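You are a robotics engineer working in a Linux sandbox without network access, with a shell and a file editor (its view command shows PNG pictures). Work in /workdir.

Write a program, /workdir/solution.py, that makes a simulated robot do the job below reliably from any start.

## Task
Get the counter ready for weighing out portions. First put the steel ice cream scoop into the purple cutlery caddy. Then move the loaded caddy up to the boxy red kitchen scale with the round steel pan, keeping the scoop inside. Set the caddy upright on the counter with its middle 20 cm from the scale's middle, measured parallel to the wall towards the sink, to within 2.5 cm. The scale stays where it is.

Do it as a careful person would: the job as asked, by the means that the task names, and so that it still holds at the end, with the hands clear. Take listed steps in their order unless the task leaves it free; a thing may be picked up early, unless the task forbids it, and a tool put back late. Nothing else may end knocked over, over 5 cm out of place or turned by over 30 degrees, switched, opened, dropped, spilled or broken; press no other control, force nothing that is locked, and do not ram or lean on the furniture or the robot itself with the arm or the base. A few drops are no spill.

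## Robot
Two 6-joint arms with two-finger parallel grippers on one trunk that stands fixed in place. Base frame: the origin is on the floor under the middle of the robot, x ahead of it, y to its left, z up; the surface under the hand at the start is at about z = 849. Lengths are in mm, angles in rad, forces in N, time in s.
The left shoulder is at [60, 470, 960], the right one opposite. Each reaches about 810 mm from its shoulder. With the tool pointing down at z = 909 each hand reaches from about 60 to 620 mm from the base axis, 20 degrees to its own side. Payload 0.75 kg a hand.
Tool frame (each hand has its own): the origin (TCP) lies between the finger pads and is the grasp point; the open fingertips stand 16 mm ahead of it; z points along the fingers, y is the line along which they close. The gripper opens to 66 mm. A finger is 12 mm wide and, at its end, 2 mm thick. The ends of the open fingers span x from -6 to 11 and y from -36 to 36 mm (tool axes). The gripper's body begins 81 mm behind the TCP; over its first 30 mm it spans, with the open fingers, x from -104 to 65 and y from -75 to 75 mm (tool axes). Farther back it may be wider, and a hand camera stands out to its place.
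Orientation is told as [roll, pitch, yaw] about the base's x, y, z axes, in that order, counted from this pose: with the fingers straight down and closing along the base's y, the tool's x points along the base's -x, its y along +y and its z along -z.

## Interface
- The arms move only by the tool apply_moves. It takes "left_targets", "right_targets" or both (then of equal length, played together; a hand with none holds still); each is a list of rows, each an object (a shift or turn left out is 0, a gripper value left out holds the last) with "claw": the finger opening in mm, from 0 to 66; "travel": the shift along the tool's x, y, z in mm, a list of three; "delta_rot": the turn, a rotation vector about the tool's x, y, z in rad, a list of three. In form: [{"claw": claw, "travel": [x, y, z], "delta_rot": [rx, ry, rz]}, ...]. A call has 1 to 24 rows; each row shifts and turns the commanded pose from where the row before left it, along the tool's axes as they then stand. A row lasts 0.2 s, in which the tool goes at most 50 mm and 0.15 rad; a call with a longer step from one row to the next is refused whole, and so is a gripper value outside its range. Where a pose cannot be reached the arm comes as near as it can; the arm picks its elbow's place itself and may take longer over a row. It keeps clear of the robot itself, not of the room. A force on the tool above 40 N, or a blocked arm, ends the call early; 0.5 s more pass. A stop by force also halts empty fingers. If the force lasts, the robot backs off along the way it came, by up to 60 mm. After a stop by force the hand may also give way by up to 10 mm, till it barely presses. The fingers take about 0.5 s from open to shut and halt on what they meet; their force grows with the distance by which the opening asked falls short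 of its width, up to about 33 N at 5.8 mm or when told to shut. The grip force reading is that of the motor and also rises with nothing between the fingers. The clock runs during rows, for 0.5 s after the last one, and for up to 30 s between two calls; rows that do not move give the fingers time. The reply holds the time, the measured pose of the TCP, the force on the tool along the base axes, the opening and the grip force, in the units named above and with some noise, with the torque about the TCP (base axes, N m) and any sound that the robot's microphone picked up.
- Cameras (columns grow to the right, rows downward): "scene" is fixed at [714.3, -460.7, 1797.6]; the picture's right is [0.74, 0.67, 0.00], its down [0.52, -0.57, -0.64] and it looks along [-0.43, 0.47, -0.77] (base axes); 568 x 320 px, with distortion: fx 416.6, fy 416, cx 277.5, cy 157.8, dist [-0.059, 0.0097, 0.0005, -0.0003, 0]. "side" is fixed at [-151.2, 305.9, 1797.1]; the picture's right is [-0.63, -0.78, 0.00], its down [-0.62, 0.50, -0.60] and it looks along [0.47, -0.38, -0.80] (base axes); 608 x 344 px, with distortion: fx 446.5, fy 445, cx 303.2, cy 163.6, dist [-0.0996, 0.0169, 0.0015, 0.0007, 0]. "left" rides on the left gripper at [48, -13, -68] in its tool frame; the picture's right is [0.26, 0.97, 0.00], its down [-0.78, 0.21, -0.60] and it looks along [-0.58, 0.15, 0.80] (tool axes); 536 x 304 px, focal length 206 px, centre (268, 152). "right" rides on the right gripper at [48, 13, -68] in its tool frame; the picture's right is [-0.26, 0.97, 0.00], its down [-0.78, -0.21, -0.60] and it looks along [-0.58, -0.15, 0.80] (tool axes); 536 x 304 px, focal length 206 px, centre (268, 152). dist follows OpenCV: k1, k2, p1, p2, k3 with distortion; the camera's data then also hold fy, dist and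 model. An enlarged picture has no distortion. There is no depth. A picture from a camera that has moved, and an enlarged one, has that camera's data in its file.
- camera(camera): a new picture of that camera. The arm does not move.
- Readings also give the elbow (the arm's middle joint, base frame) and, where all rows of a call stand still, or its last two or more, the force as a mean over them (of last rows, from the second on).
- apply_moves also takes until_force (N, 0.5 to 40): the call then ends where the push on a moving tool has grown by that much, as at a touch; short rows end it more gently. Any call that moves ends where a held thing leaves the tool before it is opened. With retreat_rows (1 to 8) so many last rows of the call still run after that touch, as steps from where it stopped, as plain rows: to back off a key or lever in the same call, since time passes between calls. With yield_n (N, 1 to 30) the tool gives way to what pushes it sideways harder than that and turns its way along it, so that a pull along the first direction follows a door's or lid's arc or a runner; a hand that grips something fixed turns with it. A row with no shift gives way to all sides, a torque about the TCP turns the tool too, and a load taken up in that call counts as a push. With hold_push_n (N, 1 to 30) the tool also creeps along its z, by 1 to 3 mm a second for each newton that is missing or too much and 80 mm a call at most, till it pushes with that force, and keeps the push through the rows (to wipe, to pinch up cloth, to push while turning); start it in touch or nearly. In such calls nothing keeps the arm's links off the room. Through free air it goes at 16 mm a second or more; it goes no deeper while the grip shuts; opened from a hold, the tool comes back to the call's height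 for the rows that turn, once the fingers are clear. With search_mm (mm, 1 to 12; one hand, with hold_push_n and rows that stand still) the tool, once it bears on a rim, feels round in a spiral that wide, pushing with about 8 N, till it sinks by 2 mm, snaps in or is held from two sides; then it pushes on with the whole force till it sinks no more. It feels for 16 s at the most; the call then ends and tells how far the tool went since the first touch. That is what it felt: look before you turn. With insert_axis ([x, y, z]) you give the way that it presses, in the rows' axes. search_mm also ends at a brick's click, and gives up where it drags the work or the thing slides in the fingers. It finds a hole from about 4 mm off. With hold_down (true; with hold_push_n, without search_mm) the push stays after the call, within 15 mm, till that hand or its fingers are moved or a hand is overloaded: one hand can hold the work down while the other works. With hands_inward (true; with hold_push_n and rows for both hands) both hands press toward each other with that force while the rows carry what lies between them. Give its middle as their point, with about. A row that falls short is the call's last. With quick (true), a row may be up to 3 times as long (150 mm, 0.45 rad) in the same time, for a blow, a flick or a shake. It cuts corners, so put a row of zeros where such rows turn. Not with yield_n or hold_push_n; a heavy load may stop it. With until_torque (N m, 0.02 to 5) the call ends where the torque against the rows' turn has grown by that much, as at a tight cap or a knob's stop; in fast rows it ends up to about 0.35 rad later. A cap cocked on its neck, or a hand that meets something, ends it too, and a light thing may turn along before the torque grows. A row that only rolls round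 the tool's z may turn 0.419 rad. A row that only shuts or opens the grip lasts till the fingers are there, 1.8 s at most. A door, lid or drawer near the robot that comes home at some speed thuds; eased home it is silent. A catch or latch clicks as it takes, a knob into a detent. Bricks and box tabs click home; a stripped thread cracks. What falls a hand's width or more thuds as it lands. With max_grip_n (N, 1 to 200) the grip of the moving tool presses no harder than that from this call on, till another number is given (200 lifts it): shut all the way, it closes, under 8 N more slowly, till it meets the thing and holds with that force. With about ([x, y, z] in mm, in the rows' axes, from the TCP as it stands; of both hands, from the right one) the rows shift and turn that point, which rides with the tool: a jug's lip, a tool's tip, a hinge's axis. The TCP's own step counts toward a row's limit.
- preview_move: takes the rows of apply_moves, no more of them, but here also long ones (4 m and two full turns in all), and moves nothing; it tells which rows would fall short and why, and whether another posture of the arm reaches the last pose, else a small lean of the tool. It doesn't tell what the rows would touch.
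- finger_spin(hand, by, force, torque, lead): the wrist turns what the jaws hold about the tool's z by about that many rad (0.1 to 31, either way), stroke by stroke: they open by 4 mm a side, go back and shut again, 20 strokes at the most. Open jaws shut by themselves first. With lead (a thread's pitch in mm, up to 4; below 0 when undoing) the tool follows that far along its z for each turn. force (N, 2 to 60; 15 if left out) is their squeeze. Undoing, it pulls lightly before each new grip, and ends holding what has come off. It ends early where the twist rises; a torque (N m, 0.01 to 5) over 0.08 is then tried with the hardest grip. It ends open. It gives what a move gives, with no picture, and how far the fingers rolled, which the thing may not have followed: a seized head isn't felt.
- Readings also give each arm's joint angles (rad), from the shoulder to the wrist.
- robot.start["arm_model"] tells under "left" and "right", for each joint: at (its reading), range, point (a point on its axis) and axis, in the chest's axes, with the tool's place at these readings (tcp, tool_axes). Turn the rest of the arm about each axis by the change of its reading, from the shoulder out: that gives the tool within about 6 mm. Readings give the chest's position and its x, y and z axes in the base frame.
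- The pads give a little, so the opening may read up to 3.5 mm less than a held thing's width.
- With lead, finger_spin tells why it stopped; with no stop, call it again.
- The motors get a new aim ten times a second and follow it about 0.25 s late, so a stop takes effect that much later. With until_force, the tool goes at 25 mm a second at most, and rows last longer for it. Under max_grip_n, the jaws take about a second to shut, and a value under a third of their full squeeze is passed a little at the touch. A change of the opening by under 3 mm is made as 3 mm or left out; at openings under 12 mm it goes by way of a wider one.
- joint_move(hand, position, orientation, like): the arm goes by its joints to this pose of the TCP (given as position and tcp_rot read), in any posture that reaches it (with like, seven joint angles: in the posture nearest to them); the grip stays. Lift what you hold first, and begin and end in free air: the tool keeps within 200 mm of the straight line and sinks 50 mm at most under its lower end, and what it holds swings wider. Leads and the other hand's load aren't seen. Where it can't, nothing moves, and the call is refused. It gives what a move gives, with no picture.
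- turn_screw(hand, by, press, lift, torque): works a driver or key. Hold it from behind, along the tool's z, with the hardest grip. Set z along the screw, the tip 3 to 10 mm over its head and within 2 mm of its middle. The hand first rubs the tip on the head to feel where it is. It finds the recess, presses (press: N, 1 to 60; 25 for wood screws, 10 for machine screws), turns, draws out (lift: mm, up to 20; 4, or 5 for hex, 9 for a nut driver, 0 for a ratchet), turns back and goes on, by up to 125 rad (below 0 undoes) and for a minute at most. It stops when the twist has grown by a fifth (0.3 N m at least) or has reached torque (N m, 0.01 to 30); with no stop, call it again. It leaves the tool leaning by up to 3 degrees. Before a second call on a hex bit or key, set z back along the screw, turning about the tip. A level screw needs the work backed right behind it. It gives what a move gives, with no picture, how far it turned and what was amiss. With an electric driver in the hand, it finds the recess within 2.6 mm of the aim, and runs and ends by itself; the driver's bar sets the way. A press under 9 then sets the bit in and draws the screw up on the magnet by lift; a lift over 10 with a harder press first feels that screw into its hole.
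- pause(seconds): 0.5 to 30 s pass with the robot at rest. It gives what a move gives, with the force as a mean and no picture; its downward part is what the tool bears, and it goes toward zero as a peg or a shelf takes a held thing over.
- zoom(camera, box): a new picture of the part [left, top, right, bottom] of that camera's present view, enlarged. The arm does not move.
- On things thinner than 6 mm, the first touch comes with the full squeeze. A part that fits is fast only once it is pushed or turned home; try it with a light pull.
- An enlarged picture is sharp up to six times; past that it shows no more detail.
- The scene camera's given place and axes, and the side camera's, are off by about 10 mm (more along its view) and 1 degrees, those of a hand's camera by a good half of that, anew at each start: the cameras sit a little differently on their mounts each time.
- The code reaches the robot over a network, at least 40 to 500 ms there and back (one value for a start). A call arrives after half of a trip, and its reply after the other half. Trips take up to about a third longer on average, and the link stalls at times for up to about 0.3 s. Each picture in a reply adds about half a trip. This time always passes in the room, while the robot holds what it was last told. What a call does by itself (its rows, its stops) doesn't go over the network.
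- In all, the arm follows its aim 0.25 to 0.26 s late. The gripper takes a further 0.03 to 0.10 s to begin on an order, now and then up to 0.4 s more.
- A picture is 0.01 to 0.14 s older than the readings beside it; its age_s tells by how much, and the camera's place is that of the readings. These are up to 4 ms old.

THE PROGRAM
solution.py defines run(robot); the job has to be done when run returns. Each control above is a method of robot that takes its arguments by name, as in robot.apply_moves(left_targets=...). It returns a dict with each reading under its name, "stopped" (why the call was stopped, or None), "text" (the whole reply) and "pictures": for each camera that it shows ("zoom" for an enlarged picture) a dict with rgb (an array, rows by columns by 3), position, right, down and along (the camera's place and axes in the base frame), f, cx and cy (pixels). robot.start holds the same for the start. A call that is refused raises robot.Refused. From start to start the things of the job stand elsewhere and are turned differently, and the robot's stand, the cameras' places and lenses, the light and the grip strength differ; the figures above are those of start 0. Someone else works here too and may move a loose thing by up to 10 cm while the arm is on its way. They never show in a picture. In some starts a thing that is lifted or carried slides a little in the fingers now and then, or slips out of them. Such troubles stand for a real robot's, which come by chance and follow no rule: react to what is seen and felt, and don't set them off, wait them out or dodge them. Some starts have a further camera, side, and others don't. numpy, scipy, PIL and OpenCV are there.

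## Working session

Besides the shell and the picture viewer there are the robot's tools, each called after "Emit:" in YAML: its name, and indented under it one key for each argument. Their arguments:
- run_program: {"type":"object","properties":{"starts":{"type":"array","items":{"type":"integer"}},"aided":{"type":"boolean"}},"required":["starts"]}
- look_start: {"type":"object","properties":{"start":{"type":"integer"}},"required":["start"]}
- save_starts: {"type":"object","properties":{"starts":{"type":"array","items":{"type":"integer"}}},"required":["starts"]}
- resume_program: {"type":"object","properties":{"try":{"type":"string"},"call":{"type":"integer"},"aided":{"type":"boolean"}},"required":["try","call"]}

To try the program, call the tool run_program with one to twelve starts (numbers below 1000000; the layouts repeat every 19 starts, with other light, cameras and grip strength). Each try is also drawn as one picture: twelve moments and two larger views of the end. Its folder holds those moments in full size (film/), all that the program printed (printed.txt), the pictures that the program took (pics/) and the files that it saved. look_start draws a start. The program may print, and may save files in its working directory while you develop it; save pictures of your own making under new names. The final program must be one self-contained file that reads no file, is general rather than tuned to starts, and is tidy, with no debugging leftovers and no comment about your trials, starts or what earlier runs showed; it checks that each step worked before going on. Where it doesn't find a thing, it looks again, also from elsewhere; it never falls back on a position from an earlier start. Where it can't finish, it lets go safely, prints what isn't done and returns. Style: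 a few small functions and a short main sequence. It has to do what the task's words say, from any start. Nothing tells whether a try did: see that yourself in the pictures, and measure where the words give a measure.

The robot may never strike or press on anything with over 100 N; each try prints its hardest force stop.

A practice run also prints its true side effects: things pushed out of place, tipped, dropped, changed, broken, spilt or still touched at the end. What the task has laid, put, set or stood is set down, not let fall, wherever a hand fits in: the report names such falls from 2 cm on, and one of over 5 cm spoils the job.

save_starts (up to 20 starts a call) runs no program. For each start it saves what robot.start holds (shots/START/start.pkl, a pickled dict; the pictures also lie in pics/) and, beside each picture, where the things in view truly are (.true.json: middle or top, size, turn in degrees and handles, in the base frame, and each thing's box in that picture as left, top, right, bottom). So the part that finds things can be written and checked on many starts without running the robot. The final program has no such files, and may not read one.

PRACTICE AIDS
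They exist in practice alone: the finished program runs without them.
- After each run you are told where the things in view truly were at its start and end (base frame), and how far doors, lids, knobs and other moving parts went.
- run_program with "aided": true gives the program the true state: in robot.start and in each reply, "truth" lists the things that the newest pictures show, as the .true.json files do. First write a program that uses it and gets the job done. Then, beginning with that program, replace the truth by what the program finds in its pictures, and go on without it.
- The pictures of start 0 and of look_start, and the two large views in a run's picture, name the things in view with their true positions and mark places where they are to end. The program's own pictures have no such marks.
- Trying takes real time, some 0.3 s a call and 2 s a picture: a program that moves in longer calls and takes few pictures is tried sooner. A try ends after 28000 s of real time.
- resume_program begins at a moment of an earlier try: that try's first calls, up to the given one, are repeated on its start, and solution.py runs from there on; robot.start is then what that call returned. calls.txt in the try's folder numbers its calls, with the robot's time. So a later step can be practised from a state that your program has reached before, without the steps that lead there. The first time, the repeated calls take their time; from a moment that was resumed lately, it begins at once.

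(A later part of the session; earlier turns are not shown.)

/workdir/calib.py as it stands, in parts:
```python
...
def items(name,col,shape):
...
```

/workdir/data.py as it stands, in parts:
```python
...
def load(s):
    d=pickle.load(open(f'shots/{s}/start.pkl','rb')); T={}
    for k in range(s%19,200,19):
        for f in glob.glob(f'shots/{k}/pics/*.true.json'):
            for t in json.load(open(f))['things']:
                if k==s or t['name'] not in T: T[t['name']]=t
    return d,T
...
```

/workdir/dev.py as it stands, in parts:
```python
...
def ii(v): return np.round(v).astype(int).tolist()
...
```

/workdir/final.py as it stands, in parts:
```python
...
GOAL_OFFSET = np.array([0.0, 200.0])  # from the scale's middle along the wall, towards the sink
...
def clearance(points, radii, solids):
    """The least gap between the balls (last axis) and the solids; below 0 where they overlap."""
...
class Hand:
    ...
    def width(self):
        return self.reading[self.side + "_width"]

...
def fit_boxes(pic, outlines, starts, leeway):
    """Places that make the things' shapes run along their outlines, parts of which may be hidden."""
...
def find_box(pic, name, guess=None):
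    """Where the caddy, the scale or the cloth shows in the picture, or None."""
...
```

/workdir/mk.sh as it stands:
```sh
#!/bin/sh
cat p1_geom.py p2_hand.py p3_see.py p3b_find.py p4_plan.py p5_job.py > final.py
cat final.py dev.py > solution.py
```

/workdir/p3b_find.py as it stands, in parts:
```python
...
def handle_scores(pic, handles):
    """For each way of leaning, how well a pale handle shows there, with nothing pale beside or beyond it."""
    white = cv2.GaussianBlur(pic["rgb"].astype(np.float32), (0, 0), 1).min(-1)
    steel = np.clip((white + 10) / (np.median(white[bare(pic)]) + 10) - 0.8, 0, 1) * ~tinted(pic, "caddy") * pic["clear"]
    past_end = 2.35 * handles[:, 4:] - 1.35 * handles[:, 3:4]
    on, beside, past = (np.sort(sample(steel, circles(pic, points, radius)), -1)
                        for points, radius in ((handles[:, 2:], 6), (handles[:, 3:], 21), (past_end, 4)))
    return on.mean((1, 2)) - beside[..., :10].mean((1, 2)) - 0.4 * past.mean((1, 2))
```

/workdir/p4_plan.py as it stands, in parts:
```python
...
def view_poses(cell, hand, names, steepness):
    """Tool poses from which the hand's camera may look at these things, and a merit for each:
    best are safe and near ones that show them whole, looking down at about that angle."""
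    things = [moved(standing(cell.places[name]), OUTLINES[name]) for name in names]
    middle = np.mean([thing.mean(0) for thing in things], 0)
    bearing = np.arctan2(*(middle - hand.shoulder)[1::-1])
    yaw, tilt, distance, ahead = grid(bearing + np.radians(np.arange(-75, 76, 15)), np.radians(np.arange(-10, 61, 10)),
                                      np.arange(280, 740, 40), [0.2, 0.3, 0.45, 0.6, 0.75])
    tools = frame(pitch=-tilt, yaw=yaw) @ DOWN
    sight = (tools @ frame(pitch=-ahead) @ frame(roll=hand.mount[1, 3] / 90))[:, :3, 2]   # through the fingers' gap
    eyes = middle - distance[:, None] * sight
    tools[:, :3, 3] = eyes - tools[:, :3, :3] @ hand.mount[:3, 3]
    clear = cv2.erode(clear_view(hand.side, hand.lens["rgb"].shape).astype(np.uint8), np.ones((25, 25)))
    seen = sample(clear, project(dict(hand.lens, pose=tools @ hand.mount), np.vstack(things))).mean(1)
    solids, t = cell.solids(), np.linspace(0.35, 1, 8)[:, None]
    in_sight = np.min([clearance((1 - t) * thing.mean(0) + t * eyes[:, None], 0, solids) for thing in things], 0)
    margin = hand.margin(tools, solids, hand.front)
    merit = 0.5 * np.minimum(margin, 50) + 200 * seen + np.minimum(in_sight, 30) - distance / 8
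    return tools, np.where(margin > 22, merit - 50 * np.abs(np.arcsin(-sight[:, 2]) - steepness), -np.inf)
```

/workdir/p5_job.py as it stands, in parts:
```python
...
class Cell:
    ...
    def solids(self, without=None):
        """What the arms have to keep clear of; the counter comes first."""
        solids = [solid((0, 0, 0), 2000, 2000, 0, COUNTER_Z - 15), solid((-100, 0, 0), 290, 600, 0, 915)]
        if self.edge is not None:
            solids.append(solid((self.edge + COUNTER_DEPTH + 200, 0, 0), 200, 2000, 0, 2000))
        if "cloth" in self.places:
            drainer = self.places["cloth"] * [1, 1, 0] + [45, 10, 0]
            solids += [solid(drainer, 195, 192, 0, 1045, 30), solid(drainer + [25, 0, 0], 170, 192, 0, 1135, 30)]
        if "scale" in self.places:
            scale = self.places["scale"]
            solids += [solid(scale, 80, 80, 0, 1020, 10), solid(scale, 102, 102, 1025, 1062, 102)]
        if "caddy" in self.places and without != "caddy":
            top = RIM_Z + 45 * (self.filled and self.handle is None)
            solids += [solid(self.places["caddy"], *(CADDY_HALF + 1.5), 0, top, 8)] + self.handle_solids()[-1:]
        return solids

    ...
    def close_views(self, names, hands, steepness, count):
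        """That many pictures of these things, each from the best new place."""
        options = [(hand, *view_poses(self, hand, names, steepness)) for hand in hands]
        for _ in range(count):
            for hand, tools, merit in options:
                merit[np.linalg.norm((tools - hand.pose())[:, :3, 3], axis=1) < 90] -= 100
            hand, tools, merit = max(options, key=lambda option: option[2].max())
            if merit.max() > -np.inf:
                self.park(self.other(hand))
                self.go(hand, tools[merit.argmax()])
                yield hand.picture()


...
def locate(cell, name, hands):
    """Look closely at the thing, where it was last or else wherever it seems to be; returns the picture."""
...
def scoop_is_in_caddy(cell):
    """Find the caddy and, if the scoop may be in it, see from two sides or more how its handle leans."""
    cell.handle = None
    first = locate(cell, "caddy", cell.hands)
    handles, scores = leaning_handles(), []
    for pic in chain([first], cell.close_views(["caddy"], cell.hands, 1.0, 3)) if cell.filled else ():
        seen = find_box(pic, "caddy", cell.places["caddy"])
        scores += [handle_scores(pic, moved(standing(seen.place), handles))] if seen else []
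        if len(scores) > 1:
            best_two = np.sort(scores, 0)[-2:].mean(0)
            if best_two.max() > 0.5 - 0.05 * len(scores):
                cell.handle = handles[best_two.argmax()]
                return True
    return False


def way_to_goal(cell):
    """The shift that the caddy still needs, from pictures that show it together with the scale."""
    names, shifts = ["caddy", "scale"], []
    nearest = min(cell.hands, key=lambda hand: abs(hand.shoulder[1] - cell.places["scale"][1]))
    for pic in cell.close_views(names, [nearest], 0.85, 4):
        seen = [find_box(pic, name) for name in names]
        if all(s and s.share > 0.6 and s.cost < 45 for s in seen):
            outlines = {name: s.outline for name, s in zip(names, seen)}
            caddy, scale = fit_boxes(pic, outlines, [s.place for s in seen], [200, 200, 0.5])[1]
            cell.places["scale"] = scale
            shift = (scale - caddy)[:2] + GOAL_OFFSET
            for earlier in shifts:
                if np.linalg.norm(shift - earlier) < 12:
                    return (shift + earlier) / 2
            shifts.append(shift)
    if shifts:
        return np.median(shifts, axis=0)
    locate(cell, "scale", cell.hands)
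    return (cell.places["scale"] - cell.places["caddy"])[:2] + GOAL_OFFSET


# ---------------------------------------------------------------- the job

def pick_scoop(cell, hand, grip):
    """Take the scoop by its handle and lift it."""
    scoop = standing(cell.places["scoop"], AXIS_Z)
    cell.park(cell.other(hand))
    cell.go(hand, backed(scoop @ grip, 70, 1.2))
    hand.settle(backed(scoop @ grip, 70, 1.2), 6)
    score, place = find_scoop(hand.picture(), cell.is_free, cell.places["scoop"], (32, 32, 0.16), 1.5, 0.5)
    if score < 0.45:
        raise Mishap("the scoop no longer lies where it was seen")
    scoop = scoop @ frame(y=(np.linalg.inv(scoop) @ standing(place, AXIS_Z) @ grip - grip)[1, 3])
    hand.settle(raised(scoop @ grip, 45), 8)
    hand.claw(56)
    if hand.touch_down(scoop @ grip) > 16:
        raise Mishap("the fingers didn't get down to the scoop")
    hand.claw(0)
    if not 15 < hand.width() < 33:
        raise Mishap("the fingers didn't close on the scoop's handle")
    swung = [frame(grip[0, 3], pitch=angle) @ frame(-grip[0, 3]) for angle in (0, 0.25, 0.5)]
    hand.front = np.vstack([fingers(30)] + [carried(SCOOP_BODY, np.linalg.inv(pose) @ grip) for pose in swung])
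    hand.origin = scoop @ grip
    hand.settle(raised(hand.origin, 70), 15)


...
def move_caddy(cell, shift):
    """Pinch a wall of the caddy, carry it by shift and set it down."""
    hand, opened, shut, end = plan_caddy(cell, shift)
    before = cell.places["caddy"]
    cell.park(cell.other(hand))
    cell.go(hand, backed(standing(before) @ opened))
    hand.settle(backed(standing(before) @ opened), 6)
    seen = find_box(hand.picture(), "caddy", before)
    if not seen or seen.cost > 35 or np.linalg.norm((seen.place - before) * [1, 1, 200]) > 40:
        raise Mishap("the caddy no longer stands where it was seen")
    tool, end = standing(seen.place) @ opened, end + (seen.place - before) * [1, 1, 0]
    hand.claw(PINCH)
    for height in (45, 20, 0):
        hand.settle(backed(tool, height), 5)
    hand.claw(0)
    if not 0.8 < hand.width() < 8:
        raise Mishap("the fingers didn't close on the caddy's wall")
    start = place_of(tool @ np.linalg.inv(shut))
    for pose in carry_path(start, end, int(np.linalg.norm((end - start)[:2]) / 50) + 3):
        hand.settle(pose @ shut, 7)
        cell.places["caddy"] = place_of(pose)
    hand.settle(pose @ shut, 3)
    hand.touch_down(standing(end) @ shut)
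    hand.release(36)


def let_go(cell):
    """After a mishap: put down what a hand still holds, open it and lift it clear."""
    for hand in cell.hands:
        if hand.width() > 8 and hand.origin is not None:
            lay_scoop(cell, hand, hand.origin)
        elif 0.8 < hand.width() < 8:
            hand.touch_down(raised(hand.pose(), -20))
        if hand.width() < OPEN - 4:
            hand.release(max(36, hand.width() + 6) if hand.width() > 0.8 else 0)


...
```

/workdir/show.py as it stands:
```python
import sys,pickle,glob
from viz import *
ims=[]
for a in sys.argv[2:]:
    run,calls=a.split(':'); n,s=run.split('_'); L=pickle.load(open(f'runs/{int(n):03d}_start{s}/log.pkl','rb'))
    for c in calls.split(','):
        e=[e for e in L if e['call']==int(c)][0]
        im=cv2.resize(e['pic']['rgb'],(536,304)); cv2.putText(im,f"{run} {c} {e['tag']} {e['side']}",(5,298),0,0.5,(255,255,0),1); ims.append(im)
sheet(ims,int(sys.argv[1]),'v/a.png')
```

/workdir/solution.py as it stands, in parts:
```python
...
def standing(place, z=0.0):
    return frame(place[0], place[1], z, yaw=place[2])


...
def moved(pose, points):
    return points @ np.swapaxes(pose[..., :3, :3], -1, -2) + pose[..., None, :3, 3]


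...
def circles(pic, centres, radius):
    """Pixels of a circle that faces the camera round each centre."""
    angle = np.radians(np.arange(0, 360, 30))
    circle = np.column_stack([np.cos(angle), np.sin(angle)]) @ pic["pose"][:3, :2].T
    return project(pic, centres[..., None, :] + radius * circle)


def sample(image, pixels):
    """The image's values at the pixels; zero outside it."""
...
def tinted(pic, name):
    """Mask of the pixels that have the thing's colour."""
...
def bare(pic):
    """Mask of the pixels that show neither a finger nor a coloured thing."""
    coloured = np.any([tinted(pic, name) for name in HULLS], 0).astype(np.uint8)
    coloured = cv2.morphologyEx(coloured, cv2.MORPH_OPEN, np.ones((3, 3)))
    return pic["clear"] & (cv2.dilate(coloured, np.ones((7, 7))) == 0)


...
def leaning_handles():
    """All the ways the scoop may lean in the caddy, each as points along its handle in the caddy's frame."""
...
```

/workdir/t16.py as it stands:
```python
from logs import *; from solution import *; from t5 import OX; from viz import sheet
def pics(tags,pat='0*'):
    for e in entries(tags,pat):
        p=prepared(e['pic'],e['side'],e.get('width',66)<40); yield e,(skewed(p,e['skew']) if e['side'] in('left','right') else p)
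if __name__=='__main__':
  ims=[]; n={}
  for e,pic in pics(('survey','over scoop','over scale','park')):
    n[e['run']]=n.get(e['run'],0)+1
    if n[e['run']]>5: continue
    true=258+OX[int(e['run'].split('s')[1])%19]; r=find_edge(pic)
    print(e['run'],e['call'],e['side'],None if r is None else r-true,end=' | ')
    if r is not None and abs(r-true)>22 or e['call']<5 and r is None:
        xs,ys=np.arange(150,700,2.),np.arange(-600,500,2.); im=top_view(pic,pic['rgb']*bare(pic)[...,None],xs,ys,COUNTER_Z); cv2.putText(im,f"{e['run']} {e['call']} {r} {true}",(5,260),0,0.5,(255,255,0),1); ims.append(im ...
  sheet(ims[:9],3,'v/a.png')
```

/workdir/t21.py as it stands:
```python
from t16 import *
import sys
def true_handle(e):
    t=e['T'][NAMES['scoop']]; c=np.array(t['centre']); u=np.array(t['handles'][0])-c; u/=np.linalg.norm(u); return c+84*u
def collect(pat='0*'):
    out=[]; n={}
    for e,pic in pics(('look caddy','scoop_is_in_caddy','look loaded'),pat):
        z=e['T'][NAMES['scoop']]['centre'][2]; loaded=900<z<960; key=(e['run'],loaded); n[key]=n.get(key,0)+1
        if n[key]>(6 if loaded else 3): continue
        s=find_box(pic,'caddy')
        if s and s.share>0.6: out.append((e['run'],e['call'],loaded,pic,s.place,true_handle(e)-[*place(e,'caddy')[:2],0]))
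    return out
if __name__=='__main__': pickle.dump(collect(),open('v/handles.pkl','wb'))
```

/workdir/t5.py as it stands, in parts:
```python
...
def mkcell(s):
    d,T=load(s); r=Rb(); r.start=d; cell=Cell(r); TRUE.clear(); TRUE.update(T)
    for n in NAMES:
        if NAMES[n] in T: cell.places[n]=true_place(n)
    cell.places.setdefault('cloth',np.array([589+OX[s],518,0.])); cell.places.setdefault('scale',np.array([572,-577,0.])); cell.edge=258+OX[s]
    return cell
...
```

View /workdir/runs/013_start11/film.png

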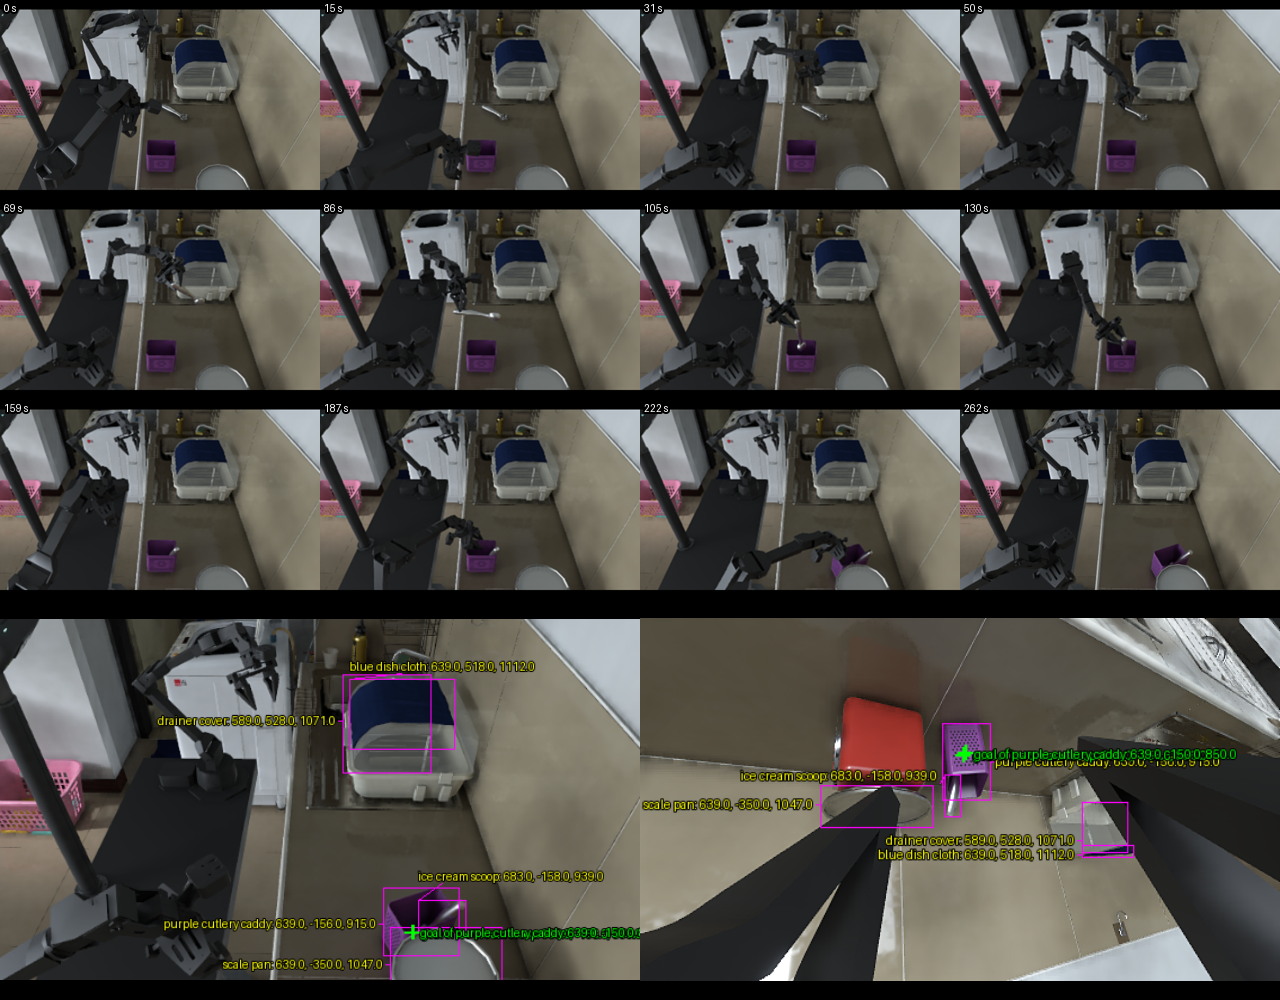

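```bash
cd /workdir; sed -n 1,22p runs/013_start9/log.txt | cut -c1-160; grep -E "handle|in caddy" runs/013_start11/log.txt | cut -c1-150;  grep -E "^(12[0-9]|13[0-9]) " runs/013_start11/log.txt | cut -c1-150; python show.py 3 13_6:269,275,318 13_11:127,132 13_9:24 2>&1 | tail -1
```

```text
8 survey edge 250.0 ('caddy',('e',[-6,-1,1])) ('scale',('e',[-14,-6,0])) ('cloth',('e',[-2,-20,1]))
11 look scale right scale (('e',[-7,-8,-1]),'sh0.93 c36')
14 look caddy right caddy (('e',[-10,-3,0]),'sh0.99 c9')
17 over scoop left scoop 0.52 ('e',[10,-2,-7])
20 look scoop left scoop 0.71 ('e',[2,0,1])
plan left [-62,0,6] [0.5,0,-0.87] x [-1,0,0] None
24 pick_scoop left scoop 0.46 ('e',[-57,11,-2])
26 pick_scoop l claw 56 w56.0 [335,139,921] lag-6 S[489,107,862] y-11 t1 C[309,-53,915] y0 t0
32 pick_scoop touch 1
33 pick_scoop l claw 0 w0.0 [337,138,869] lag-2 S[489,107,862] y-11 t1 C[309,-53,915] y0 t0
33 PRINT Trying again: the fingers didn't close on the scoop's handle
34 let_go l claw 0 w0.0 [337,138,869] lag-2 S[489,107,862] y-11 t1 C[309,-53,915] y0 t0
41 look caddy left caddy (('e',[0,4,0]),'sh0.98 c7')
44 look scoop left scoop 0.73 ('e',[2,3,1])
plan left [-62,0,6] [0.5,0,-0.87] x [-1,0,0] None
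48 pick_scoop left scoop 0.72 ('e',[8,2,1])
51 pick_scoop l claw 56 w56.0 [432,119,915] lag-7 S[489,107,862] y-11 t1 C[309,-53,915] y0 t0
56 pick_scoop touch -1
57 pick_scoop l claw 0 w26.0 [430,121,868] lag-3 S[489,105,862] y-11 t2 C[309,-53,915] y0 t0
65 aim_scoop left held 0.66 swing 0 ('bowl-caddy',[-3,2])
65 aim_scoop left caddy (('e',[5,3,2]),'sh0.38 c7')
72 insert_scoop touch -1
79 look caddy right handle 0.67 [481,-151,1017]
82 scoop_is_in_caddy right handle 0.73 [476,-154,1023]
82 in caddy True [65,-33,1023] ('herr',[-4,-5,1],'S[463,-141,941] y138 t73 C[420,-121,915] y1 t0')
126 look caddy right handle 0.42 [701,-167,1023]
129 scoop_is_in_caddy right handle 0.25 [703,-173,1015]
132 scoop_is_in_caddy right handle 0.47 [587,-196,989]
132 in caddy True [-58,-12,987] ('herr',[-131,-21,-30],'S[683,-158,939] y158 t70 C[639,-156,915] y21 t0')
126 look caddy right caddy (('e',[-10,-3,0]),'sh0.94 c12')
126 look caddy right caddy (('e',[-10,-3,0]),'sh0.94 c11')
126 look caddy right handle 0.42 [701,-167,1023]
129 scoop_is_in_caddy right caddy (('e',[-9,-3,-1]),'sh0.95 c13')
129 scoop_is_in_caddy right handle 0.25 [703,-173,1015]
132 scoop_is_in_caddy right caddy (('e',[-5,2,1]),'sh0.96 c8')
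132 scoop_is_in_caddy right handle 0.47 [587,-196,989]
132 in caddy True [-58,-12,987] ('herr',[-131,-21,-30],'S[683,-158,939] y158 t70 C[639,-156,915] y21 t0')
135 way_to_goal right pair [1,10] c29 ('true',[0,6])
138 way_to_goal right pair [-1,15] c29 ('true',[0,6])
IndexError: list index out of range
```

```bash
cd /workdir; python show.py 3 13_6:269,275,318 13_11:126,129,132 13_9:24,48 13_11:50; python -c "
import cv2; im=cv2.imread('v/a.png'); cv2.imwrite('v/a.png',(255*(im/255.)**0.7).astype('uint8'))"
```

```text
(no output)
```

View /workdir/v/a.png

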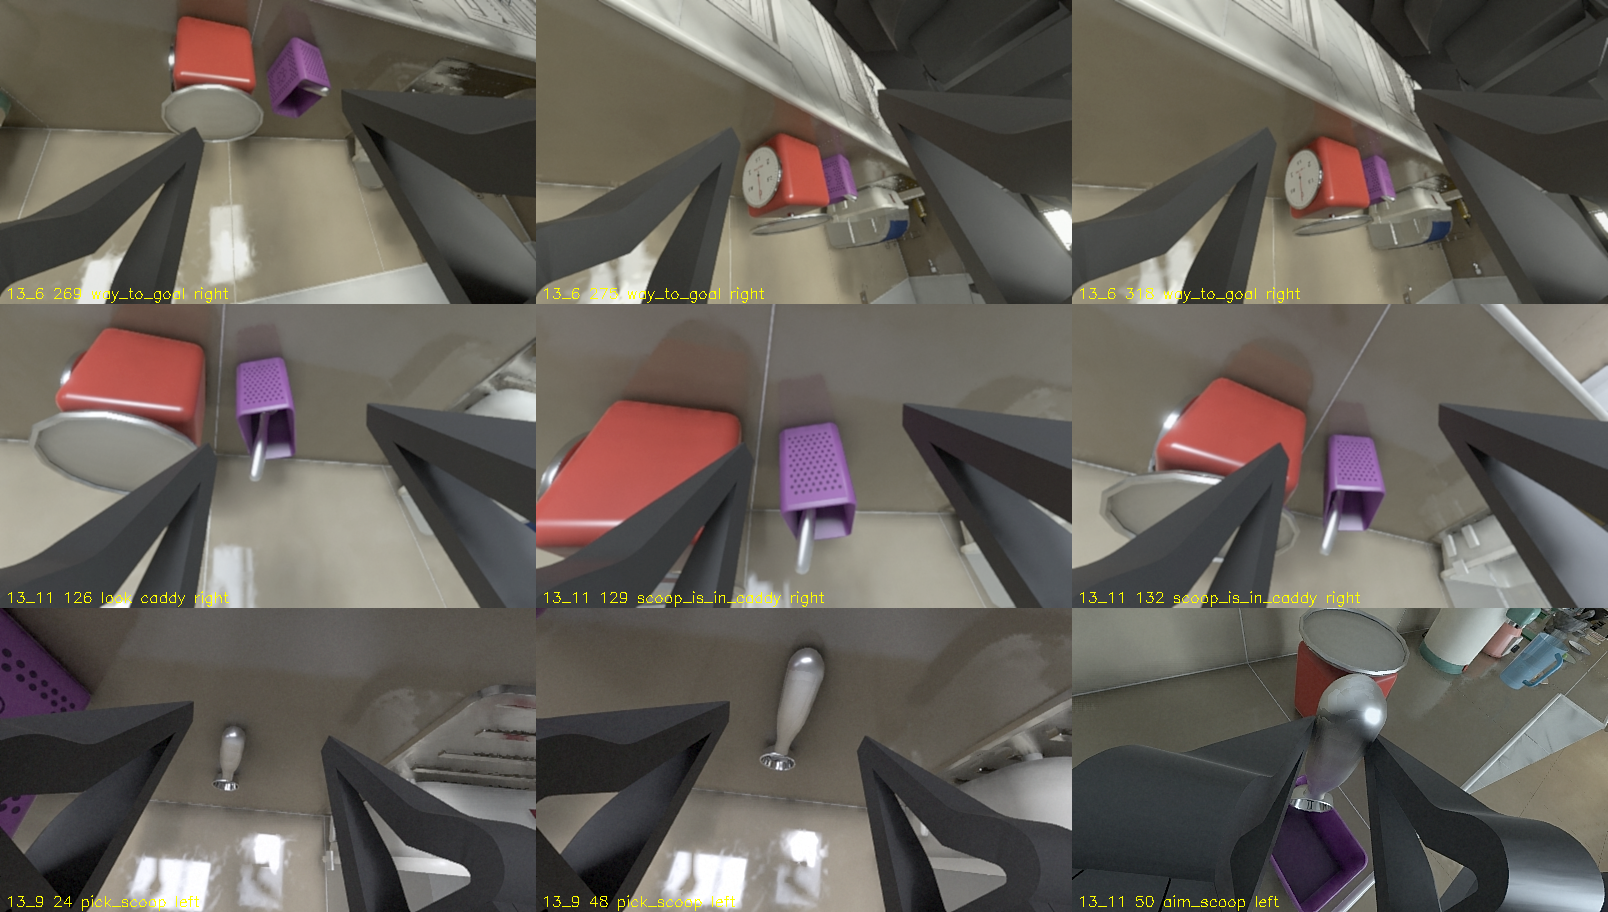

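```bash
cd /workdir; grep -h "pick_scoop .* scoop" runs/01[0-3]*/log.txt | awk '{print $5,$6}' | sort | tr '\n' ' '; python t21.py; cat > t23.py <<'E'
from solution import *
import itertools,sys
D=pickle.load(open('v/handles.pkl','rb')); H=leaning_handles()
D=[d for d in D if int(d[0][:3])>=12 or int(d[0][:3])==9 or not d[2]]
def mk(kind,first=2):
  def f(pic,handles):
    rgb=cv2.GaussianBlur(pic["rgb"].astype(np.float32),(0,0),1)+10
    if kind=='old': w=rgb.min(-1); st=np.clip(w/np.median(w[bare(pic)])-0.8,0,1)
    else:
        l=np.log(rgb/np.median(rgb[bare(pic)],axis=0)); k,top,sc=kind
        st=np.clip(((1+k)*np.minimum(l[...,2],l[...,1]+0.15)-k*l[...,0])/sc+0.2,0,top)
    steel=st*~tinted(pic,"caddy")*pic["clear"]
    past_end=2.35*handles[:,4:]-1.35*handles[:,3:4]
    on,beside,past=(np.sort(sample(steel,circles(pic,p,r)),-1) for p,r in((handles[:,first:],6),(handles[:,3:],21),(past_end,4)))
    return on.mean((1,2))-beside[...,:10].mean((1,2))-0.4*past.mean((1,2))
  return f
G={}
for run,call,loaded,pic,p,t in D: G.setdefault((run,loaded,tuple(np.round(np.r_[t,p[:2]/2]/25))if loaded else 0),[]).append((call,pic,p,t))
for name,f in dict(old=mk('old'),a=mk((0,1.3,.8)),b=mk((1,1.3,1.)),c=mk((2,1.3,1.2)),d=mk((2,1,1.2)),e=mk((1,1,.8))).items():
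  E=[];L=[];L2=[]
  for (run,loaded,_),V in G.items():
    S=[]
    for call,pic,p,t in V:
        p=p.copy(); p[2]=(p[2]-V[0][2][2]+np.pi/2)%np.pi-np.pi/2+V[0][2][2]
        S.append(f(pic,moved(standing(p),H)))
    er=lambda m:np.linalg.norm(moved(standing(V[0][2]*[0,0,1]),H[m.argmax()])[-1]-V[0][3])
    if not loaded: E+=[s.max() for s in S]; continue
    L+=[(s.max(),er(s)) for s in S]
    L2+=[(((a+b)/2).max(),er(a+b)) for a,b in itertools.combinations(S[:3],2)]
  L=np.array(L);L2=np.array(L2)
  print(name,'E',np.sort(E)[-6:].round(2),'L',np.sort(L[:,0])[:7].round(2),np.median(L[:,0]).round(2),'err',np.sort(L[:,1])[-6:].round(),'pairs',np.sort(L2[:,0])[:4].round(2),np.sort(L2[:,1])[-4:].round(),len(L),len(L2))
E
python t23.py
```

```text
0.04 ('e',[-66,-48,-3]) 0.09 ('e',[24,-118,-33]) 0.19 ('e',[-60,-76,141]) 0.24 ('e',[40,9,140]) 0.25 ('e',[36,8,149]) 0.25 ('e',[42,-2,-37]) 0.26 ('e',[38,10,140]) 0.26 ('e',[40,10,140]) 0.26 ('e',[42,10,137]) 0.26 ('e',[44,6,137]) 0.26 ('e',[50,28,48]) 0.27 ('e',[40,8,140]) 0.27 ('e',[42,8,140]) 0.28 ('e',[36,10,140]) 0.29 ('e',[28,8,146]) 0.29 ('e',[29,9,146]) 0.30 ('e',[1,-11,2]) 0.34 ('e',[16,-10,-4]) 0.35 ('e',[0,45,175]) 0.35 ('e',[19,-12,-4]) 0.37 ('e',[17,-12,-1]) 0.38 ('e',[64,122,149]) 0.42 ('e',[34,-26,4]) 0.46 ('e',[-57,11,-2]) 0.52 ('e',[-5,22,2]) 0.53 ('e',[-2,26,0]) 0.53 ('e',[-2,28,3]) 0.53 ('e',[-3,27,3]) 0.54 ('e',[-1,34,1]) 0.55 ('e',[-15,-12,1]) 0.55 ('e',[-6,29,1]) 0.56 ('e',[2,-15,2]) 0.57 ('e',[-7,-6,-2]) 0.58 ('e',[-11,5,1]) 0.58 ('e',[-11,8,1]) 0.58 ('e',[-12,5,0]) 0.58 ('e',[-13,0,0]) 0.59 ('e',[-1,-1,0]) 0.59 ('e',[-11,7,2]) 0.59 ('e',[-12,1,0]) 0.59 ('e',[-15,-3,0]) 0.59 ('e',[0,30,-1]) 0.59 ('e',[2,-7,1]) 0.60 ('e',[-11,-1,1]) 0.60 ('e',[-11,0,0]) 0.61 ('e',[-15,-7,2]) 0.61 ('e',[-5,34,-2]) 0.61 ('e',[9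,-17,2]) 0.62 ('e',[-12,-2,2]) 0.62 ('e',[-13,-1,1]) 0.62 ('e',[10,-3,0]) 0.62 ('e',[30,13,1]) 0.63 ('e',[-14,-4,1]) 0.63 ('e',[0,-6,1]) 0.64 ('e',[-8,-4,1]) 0.64 ('e',[14,6,-1]) 0.64 ('e',[16,6,-1]) 0.64 ('e',[26,-24,1]) 0.65 ('e',[-2,-7,1]) 0.65 ('e',[-9,-2,1]) 0.66 ('e',[18,-14,-1]) 0.66 ('e',[6,7,2]) 0.67 ('e',[-2,12,0]) 0.71 ('e',[10,-37,1]) 0.72 ('e',[8,2,1]) 0.75 ('e',[-1,-8,-1]) old E [0.25 0.32 0.33 0.34 0.4  0.44] L [0.23 0.26 0.32 0.38 0.38 0.38 0.39] 0.66 err [ 33.  35.  38.  38.  41. 125.] pairs [0.18 0.29 0.31 0.34] [ 33.  35. 126. 136.] 42 18
a E [0.25 0.3  0.36 0.38 0.42 0.44] L [0.26 0.37 0.39 0.41 0.42 0.42 0.44] 0.72 err [ 31.  33.  38.  38.  41. 126.] pairs [0.21 0.32 0.38 0.38] [20. 22. 29. 33.] 42 18
b E [0.23 0.33 0.38 0.39 0.42 0.45] L [0.25 0.39 0.43 0.43 0.45 0.45 0.47] 0.75 err [ 33.  33.  38.  38.  41. 126.] pairs [0.2  0.35 0.39 0.42] [20. 22. 33. 33.] 42 18
c E [0.2  0.35 0.38 0.39 0.43 0.46] L [0.24 0.41 0.44 0.44 0.45 0.46 0.46] 0.78 err [ 31.  33.  33.  38.  41. 126.] pairs [0.2  0.37 0.41 0.45] [20. 22. 33. 33.] 42 18
d E [0.2  0.35 0.36 0.36 0.41 0.45] L [0.18 0.38 0.38 0.4  0.4  0.41 0.43] 0.67 err [ 33.  38.  38.  41. 126. 128.] pairs [0.16 0.26 0.32 0.34] [ 33.  33.  35. 126.] 42 18
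e E [0.26 0.38 0.39 0.4  0.43 0.48] L [0.17 0.25 0.41 0.41 0.42 0.42 0.43] 0.68 err [ 33.  33.  35.  38.  41. 125.] pairs [0.15 0.3  0.32 0.33] [ 33.  35. 126. 136.] 42 18
```

```bash
cd /workdir; python - <<'E'
s=open('p3b_find.py').read()
s=s.replace('''    white = cv2.GaussianBlur(pic["rgb"].astype(np.float32), (0, 0), 1).min(-1)
    steel = np.clip((white + 10) / (np.median(white[bare(pic)]) + 10) - 0.8, 0, 1) * ~tinted(pic, "caddy") * pic["clear"]
''','''    rgb = cv2.GaussianBlur(pic["rgb"].astype(np.float32), (0, 0), 1) + 10
    r, g, b = np.log(rgb / np.median(rgb[bare(pic)], axis=0)).transpose(2, 0, 1)
    steel = np.clip(2.5 * np.minimum(b, g + 0.15) - 1.7 * r + 0.2, 0, 1.3) * ~tinted(pic, "caddy") * pic["clear"]
''').replace("how well a pale handle shows there, with nothing pale beside or beyond it.","how well a bright, cool handle shows there, and not beside or beyond it.")
open('p3b_find.py','w').write(s)
s=open('p4_plan.py').read()
s=s.replace('''    solids, t = cell.solids(), np.linspace(0.35, 1, 8)[:, None]
    in_sight = np.min([clearance((1 - t) * thing.mean(0) + t * eyes[:, None], 0, solids) for thing in things], 0)
    margin = hand.margin(tools, solids, hand.front)
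    merit = 0.5 * np.minimum(margin, 50) + 200 * seen + np.minimum(in_sight, 30) - distance / 8
''','''    t = np.linspace(0.15, 1, 10)[:, None]
    in_sight = np.min([clearance((1 - t) * thing.mean(0) + t * eyes[:, None], 0, cell.solids(name)[1:])
                       for name, thing in zip(names, things)], 0)
    margin = hand.margin(tools, cell.solids(), hand.front)
    merit = 0.5 * np.minimum(margin, 50) + 200 * seen + 1.5 * np.minimum(in_sight, 55) - distance / 8
''')
open('p4_plan.py','w').write(s)
s=open('p5_job.py').read()
s=s.replace('''        if "scale" in self.places:
''','''        if "scale" in self.places and without != "scale":
''')
s=s.replace("> 0.5 - 0.05 * len(scores)","> 0.55 - 0.05 * len(scores)").replace("if score < 0.45:","if score < 0.49:")
s=s.replace("axis=1) < 90] -= 100","axis=1) < 70] -= 100")
open('p5_job.py','w').write(s)
E
./mk.sh; cat > t25.py <<'E'
from t5 import *
for s in range(19):
    cell=mkcell(s); cell.places['caddy']=np.r_[cell.places['scale'][:2]+GOAL_OFFSET,0]; cell.handle=np.array([[-57,33,1010.]]); cell.filled=True
    hand=min(cell.hands,key=lambda hand: abs(hand.shoulder[1]-cell.places["scale"][1]))
    t=time.time(); tools,m=view_poses(cell,hand,['caddy','scale'],0.85); o=[]
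    for k in range(3):
        b=m.argmax(); eye=(tools[b]@hand.mount)[:3,3]; o.append((round(m[b]),ii(eye-[*cell.places['scale'][:2]+[0,100],920])))
        m[np.linalg.norm((tools-tools[b])[:,:3,3],axis=1)<70]=-np.inf
    print(s,ii(cell.places['scale'][:2]),o,round(time.time()-t,1))
E
python t25.py; grep -h pair runs/01[23]*/log.txt | python -c "
import sys,re,numpy as np
R=[]
for l in sys.stdin:
    m=re.search(r'pair \[(.*?)\] c(\d+).*\[(.*?)\]',l); a=np.array(eval(m[1]))-eval(m[3]); R.append((int(m[2]),round(np.hypot(*a))))
print(sorted(R))"
```

```text
0 [420, -384] [(205, [-170, 18, 336]), (203, [-288, -68, 398]), (198, [-118, 47, 269])] 0.1
1 [467, -425] [(208, [-252, -99, 367]), (202, [-325, -143, 343]), (198, [-267, 40, 367])] 0.1
2 [572, -577] [(204, [-365, -121, 370]), (204, [-151, 8, 302]), (202, [-265, 236, 343])] 0.1
3 [517, -414] [(210, [-256, -91, 366]), (207, [-357, -145, 369]), (200, [-123, 34, 269])] 0.1
4 [542, -442] [(207, [-364, -124, 369]), (207, [-283, -84, 398]), (202, [-152, 7, 301])] 0.1
5 [645, -337] [(205, [-293, -133, 376]), (204, [-494, -99, 414]), (202, [-374, -179, 396])] 0.1
6 [471, -333] [(205, [-361, -132, 370]), (204, [-151, 2, 302]), (198, [-280, -91, 399])] 0.1
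7 [621, -339] [(205, [-292, -136, 376]), (202, [-493, -103, 414]), (202, [-372, -183, 396])] 0.1
8 [572, -486] [(203, [-375, -86, 369]), (203, [-245, 19, 335]), (202, [-264, -133, 346])] 0.1
9 [491, -520] [(206, [-103, 226, 280]), (205, [-249, -106, 366]), (198, [-216, 163, 366])] 0.1
10 [536, -508] [(202, [-264, 280, 306]), (201, [-287, -143, 376]), (200, [-244, 19, 336])] 0.1
11 [639, -350] [(207, [-293, -132, 376]), (204, [-494, -96, 415]), (202, [-374, -178, 397])] 0.1
12 [533, -511] [(204, [-291, -137, 376]), (200, [-296, 196, 343]), (199, [-244, 25, 335])] 0.1
13 [558, -399] [(210, [-255, -93, 366]), (207, [-356, -147, 369]), (198, [-402, -177, 298])] 0.1
14 [592, -329] [(198, [-307, -163, 406]), (197, [-214, 8, 257]), (197, [-260, -138, 347])] 0.1
15 [455, -543] [(213, [-104, 255, 309]), (206, [-242, 300, 306]), (203, [-183, 242, 338])] 0.1
16 [572, -577] [(202, [-365, -122, 370]), (202, [-266, 235, 343]), (200, [-151, 7, 302])] 0.1
17 [424, -387] [(203, [-169, 12, 337]), (196, [-187, -2, 228]), (193, [-88, 18, 285])] 0.1
18 [537, -309] [(207, [-365, -119, 370]), (201, [-283, -81, 399]), (198, [-221, -3, 304])] 0.1
[(12, 1), (14, 3), (15, 3), (16, 2), (16, 2), (17, 0), (17, 0), (18, 1), (18, 3), (18, 3), (18, 5), (18, 5), (19, 1), (19, 2), (19, 3), (19, 3), (19, 3), (19, 3), (20, 1), (20, 1), (20, 2), (20, 3), (20, 3), (21, 2), (21, 3), (21, 3), (21, 8), (22, 5), (23, 2), (23, 3), (24, 3), (24, 7), (25, 3), (25, 3), (26, 2), (27, 1), (27, 6), (29, 4), (29, 9), (31, 0), (47, 1), (49, 21), (61, 27), (61, 41), (67, 34)]
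```

```bash
cd /workdir; python - <<'E'
s=open('p5_job.py').read()
i=s.index('def way_to_goal'); j=s.index('# ---------------------------------------------------------------- the job')
s=s[:i]+'''def way_to_goal(cell):
    """The shift that the caddy still needs, from two pictures that show it together with the scale and agree."""
    names, shifts = ["caddy", "scale"], []
    nearest = min(cell.hands, key=lambda hand: abs(hand.shoulder[1] - cell.places["scale"][1]))
    for pic in cell.close_views(names, [nearest], 0.85, 4):
        seen = [find_box(pic, name) for name in names]
        if not all(s and s.share > 0.6 for s in seen):
            continue
        outlines = {name: s.outline for name, s in zip(names, seen)}
        cost, (caddy, scale), _ = fit_boxes(pic, outlines, [s.place for s in seen], [200, 200, 0.5])
        if cost < 48:
            cell.places["scale"] = scale
            shift = (scale - caddy)[:2] + GOAL_OFFSET
            for earlier in shifts:
                if np.linalg.norm(shift - earlier) < 12:
                    return (shift + earlier) / 2
            shifts.append(shift)
    if shifts:
        return np.median(shifts, axis=0)
    locate(cell, "scale", cell.hands)
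    return (cell.places["scale"] - cell.places["caddy"])[:2] + GOAL_OFFSET


'''+s[j:]
s=s.replace("if not 0.8 < hand.width() < 8:","if not 0.8 < hand.width() < 13:").replace("if hand.width() > 8 and hand.origin","if hand.width() > 13 and hand.origin").replace("elif 0.8 < hand.width() < 8:","elif 0.8 < hand.width() < 13:")
open('p5_job.py','w').write(s)
E
./mk.sh; python -c "import solution"; cat > rep2.sh <<'E'
#!/bin/sh
for d in runs/$1*; do echo "== $d"; grep -E "PRINT|plan|in caddy|STOP|REFUSED|held|None|pair|Error|touch (-?[1-9][0-9])" $d/log.txt | sed 's/stopped in row//; s/; the commanded.*//; s/way_to_goal //' | cut -c1-130; done
E
chmod +x rep2.sh
```

```text
(no output)
```

Emit:
run_program:
  starts: [13,14,15,16,17,18]
  aided: true

```text
start 13: the program ran to its end; ended at 300 s after 197 calls; force stops 0; side effects: none; picture: runs/014_start13/film.png
truly, at the start (base frame, mm): ice cream scoop middle [519.0, 23.0, 862.0], turned 130.0 degrees; purple cutlery caddy middle [416.0, -155.0, 915.0], turned 0.0 degrees; drainer cover middle [589.0, 528.0, 1071.0], turned to -0.0 degrees (shut 0.0, open 112.0); blue dish cloth middle [639.0, 518.0, 1112.0], its own corners [[509.0, 378.0, 1038.0], [795.0, 378.0, 1127.0], [795.0, 655.0, 1125.0], [510.0, 654.0, 1042.0]], 86% lying open; scale pan middle [558.0, -399.0, 1047.0], slid to -0.0 (shut -2.0, open 16.0); dial scale middle [558.0, -403.0, 934.0], turned 0.0 degrees
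truly, at the end (base frame, mm): ice cream scoop middle [542.0, -204.0, 928.0], turned 38.0 degrees; purple cutlery caddy middle [557.0, -201.0, 915.0], turned 0.0 degrees; tiled counter top [590.0, -550.0, 850.0], turned 0.0 degrees; scale pan middle [558.0, -399.0, 1047.0], slid to -0.0 (shut -2.0, open 16.0); drainer cover middle [589.0, 528.0, 1071.0], turned to -0.0 degrees (shut 0.0, open 112.0); dial scale middle [558.0, -403.0, 934.0], turned 0.0 degrees; blue dish cloth middle [639.0, 518.0, 1112.0], its own corners [[509.0, 378.0, 1038.0], [795.0, 378.0, 1127.0], [795.0, 655.0, 1125.0], [510.0, 654.0, 1042.0]], 86% lying open
truly, parts that move: drainer cover turns from 0 (shut) to 112 (open) degrees: -0 at the start, -0 to -0 on the way, -0 at the end; scale pan slides from -2 (shut) to 16 (open) mm: -0 at the start, -0 to -0 on the way, -0 at the end

start 14: the program ran to its end; ended at 451 s after 249 calls; force stops 0; side effects: none; picture: runs/014_start14/film.png
truly, at the start (base frame, mm): ice cream scoop middle [516.0, 155.0, 862.0], turned -30.0 degrees; purple cutlery caddy middle [487.0, -181.0, 915.0], turned 0.0 degrees; drainer cover middle [589.0, 528.0, 1071.0], turned to -0.0 degrees (shut 0.0, open 112.0); blue dish cloth middle [639.0, 518.0, 1112.0], its own corners [[509.0, 378.0, 1038.0], [795.0, 378.0, 1127.0], [795.0, 655.0, 1125.0], [510.0, 654.0, 1042.0]], 86% lying open; scale pan middle [592.0, -329.0, 1047.0], slid to -0.0 (shut -2.0, open 16.0); dial scale middle [592.0, -333.0, 934.0], turned 0.0 degrees; scale needle middle [592.0, -414.0, 950.0], turned to 0.0 degrees (shut 0.0, open 350.0)
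truly, at the end (base frame, mm): ice cream scoop middle [590.0, -124.0, 924.0], turned -27.0 degrees; purple cutlery caddy middle [591.0, -126.0, 915.0], turned 0.0 degrees; tiled counter top [590.0, -550.0, 850.0], turned 0.0 degrees; scale pan middle [592.0, -329.0, 1047.0], slid to -0.0 (shut -2.0, open 16.0); drainer cover middle [589.0, 528.0, 1071.0], turned to -0.0 degrees (shut 0.0, open 112.0); blue dish cloth middle [639.0, 518.0, 1112.0], its own corners [[509.0, 378.0, 1038.0], [795.0, 378.0, 1127.0], [795.0, 655.0, 1125.0], [510.0, 654.0, 1042.0]], 86% lying open; scale needle middle [592.0, -414.0, 950.0], turned to 0.0 degrees (shut 0.0, open 350.0); dial scale middle [592.0, -333.0, 934.0], turned 0.0 degrees
truly, parts that move: drainer cover turns from 0 (shut) to 112 (open) degrees: -0 at the start, -0 to -0 on the way, -0 at the end; scale pan slides from -2 (shut) to 16 (open) mm: -0 at the start, -0 to -0 on the way, -0 at the end; scale needle turns from 0 (shut) to 350 (open) degrees: 0 at the start, 0 to 0 on the way, 0 at the end

start 15: the program ran to its end; ended at 280 s after 163 calls; force stops 0; side effects: none; picture: runs/014_start15/film.png
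truly, at the start (base frame, mm): ice cream scoop middle [596.0, 120.0, 862.0], turned 125.0 degrees; purple cutlery caddy middle [464.0, -151.0, 915.0], turned 0.0 degrees; tiled counter top [590.0, -550.0, 850.0], turned 0.0 degrees; drainer cover middle [589.0, 528.0, 1071.0], turned to -0.0 degrees (shut 0.0, open 112.0); blue dish cloth middle [639.0, 518.0, 1112.0], its own corners [[509.0, 378.0, 1038.0], [795.0, 378.0, 1127.0], [795.0, 655.0, 1125.0], [510.0, 654.0, 1042.0]], 86% lying open; scale pan middle [455.0, -543.0, 1047.0], slid to -0.0 (shut -2.0, open 16.0)
truly, at the end (base frame, mm): ice cream scoop middle [457.0, -334.0, 925.0], turned -157.0 degrees; purple cutlery caddy middle [456.0, -344.0, 915.0], turned 3.0 degrees; tiled counter top [590.0, -550.0, 850.0], turned 0.0 degrees; scale pan middle [455.0, -543.0, 1047.0], slid to -0.0 (shut -2.0, open 16.0); dial scale middle [455.0, -547.0, 934.0], turned 0.0 degrees; drainer cover middle [589.0, 528.0, 1071.0], turned to -0.0 degrees (shut 0.0, open 112.0); blue dish cloth middle [639.0, 518.0, 1112.0], its own corners [[509.0, 378.0, 1038.0], [795.0, 378.0, 1127.0], [795.0, 655.0, 1125.0], [510.0, 654.0, 1042.0]], 86% lying open
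truly, parts that move: drainer cover turns from 0 (shut) to 112 (open) degrees: -0 at the start, -0 to -0 on the way, -0 at the end; scale pan slides from -2 (shut) to 16 (open) mm: -0 at the start, -0 to -0 on the way, -0 at the end; scale needle turns from 0 (shut) to 350 (open) degrees: 0 at the start, 0 to 0 on the way, 0 at the end

start 16: the program ran to its end; ended at 540 s after 361 calls; force stops 0; side effects: none; picture: runs/014_start16/film.png
truly, at the start (base frame, mm): ice cream scoop middle [474.0, 124.0, 862.0], turned -164.0 degrees; purple cutlery caddy middle [457.0, -33.0, 915.0], turned 0.0 degrees; drainer cover middle [639.0, 528.0, 1071.0], turned to -0.0 degrees (shut 0.0, open 112.0); blue dish cloth middle [689.0, 518.0, 1112.0], its own corners [[559.0, 378.0, 1038.0], [845.0, 378.0, 1127.0], [845.0, 655.0, 1125.0], [560.0, 654.0, 1042.0]], 86% lying open
truly, at the end (base frame, mm): ice cream scoop middle [676.0, -347.0, 925.0], turned -24.0 degrees; purple cutlery caddy middle [677.0, -349.0, 915.0], turned 5.0 degrees; tiled counter top [640.0, -550.0, 850.0], turned 0.0 degrees; drainer cover middle [639.0, 528.0, 1071.0], turned to -0.0 degrees (shut 0.0, open 112.0)
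truly, parts that move: drainer cover turns from 0 (shut) to 112 (open) degrees: -0 at the start, -0 to -0 on the way, -0 at the end; scale pan slides from -2 (shut) to 16 (open) mm: -0 at the start, -0 to -0 on the way, -0 at the end

start 17: the program ran to its end; ended at 201 s after 143 calls; force stops 0; side effects: none; picture: runs/014_start17/film.png
truly, at the start (base frame, mm): ice cream scoop middle [421.0, 21.0, 862.0], turned -86.0 degrees; purple cutlery caddy middle [501.0, -160.0, 915.0], turned 0.0 degrees; tiled counter top [590.0, -550.0, 850.0], turned 0.0 degrees; scale pan middle [424.0, -387.0, 1047.0], slid to -0.0 (shut -2.0, open 16.0); drainer cover middle [589.0, 528.0, 1071.0], turned to -0.0 degrees (shut 0.0, open 112.0); dial scale middle [424.0, -391.0, 934.0], turned 0.0 degrees; blue dish cloth middle [639.0, 518.0, 1112.0], its own corners [[509.0, 378.0, 1038.0], [795.0, 378.0, 1127.0], [795.0, 655.0, 1125.0], [510.0, 654.0, 1042.0]], 86% lying open
truly, at the end (base frame, mm): ice cream scoop middle [417.0, -181.0, 924.0], turned -30.0 degrees; purple cutlery caddy middle [417.0, -183.0, 915.0], turned -1.0 degrees; tiled counter top [590.0, -550.0, 850.0], turned 0.0 degrees; scale pan middle [424.0, -387.0, 1047.0], slid to -0.0 (shut -2.0, open 16.0); dial scale middle [424.0, -391.0, 934.0], turned 0.0 degrees; drainer cover middle [589.0, 528.0, 1071.0], turned to -0.0 degrees (shut 0.0, open 112.0); blue dish cloth middle [639.0, 518.0, 1112.0], its own corners [[509.0, 378.0, 1038.0], [795.0, 378.0, 1127.0], [795.0, 655.0, 1125.0], [510.0, 654.0, 1042.0]], 86% lying open
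truly, parts that move: scale pan slides from -2 (shut) to 16 (open) mm: -0 at the start, -0 to -0 on the way, -0 at the end; drainer cover turns from 0 (shut) to 112 (open) degrees: -0 at the start, -0 to -0 on the way, -0 at the end

start 18: the program ran to its end; ended at 332 s after 186 calls; force stops 0; side effects: none; picture: runs/014_start18/film.png
truly, at the start (base frame, mm): ice cream scoop middle [451.0, 206.0, 862.0], turned 113.0 degrees; purple cutlery caddy middle [453.0, -26.0, 915.0], turned 0.0 degrees; scale pan middle [537.0, -309.0, 1047.0], slid to -0.0 (shut -2.0, open 16.0); dial scale middle [537.0, -313.0, 934.0], turned 0.0 degrees
truly, at the end (base frame, mm): ice cream scoop middle [544.0, -100.0, 926.0], turned -17.0 degrees; purple cutlery caddy middle [545.0, -111.0, 915.0], turned 1.0 degrees; tiled counter top [590.0, -500.0, 850.0], turned 0.0 degrees; scale pan middle [537.0, -309.0, 1047.0], slid to -0.0 (shut -2.0, open 16.0); dial scale middle [537.0, -313.0, 934.0], turned 0.0 degrees; drainer cover middle [589.0, 578.0, 1071.0], turned to -0.0 degrees (shut 0.0, open 112.0); blue dish cloth middle [639.0, 568.0, 1112.0], its own corners [[509.0, 428.0, 1038.0], [795.0, 428.0, 1127.0], [795.0, 705.0, 1125.0], [510.0, 704.0, 1042.0]], 86% lying open
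truly, parts that move: scale pan slides from -2 (shut) to 16 (open) mm: -0 at the start, -0 to -0 on the way, -0 at the end; drainer cover turns from 0 (shut) to 112 (open) degrees: -0 at the start, -0 to -0 on the way, -0 at the end; scale needle turns from 0 (shut) to 350 (open) degrees: 0 at the start, 0 to 0 on the way, 0 at the end
```

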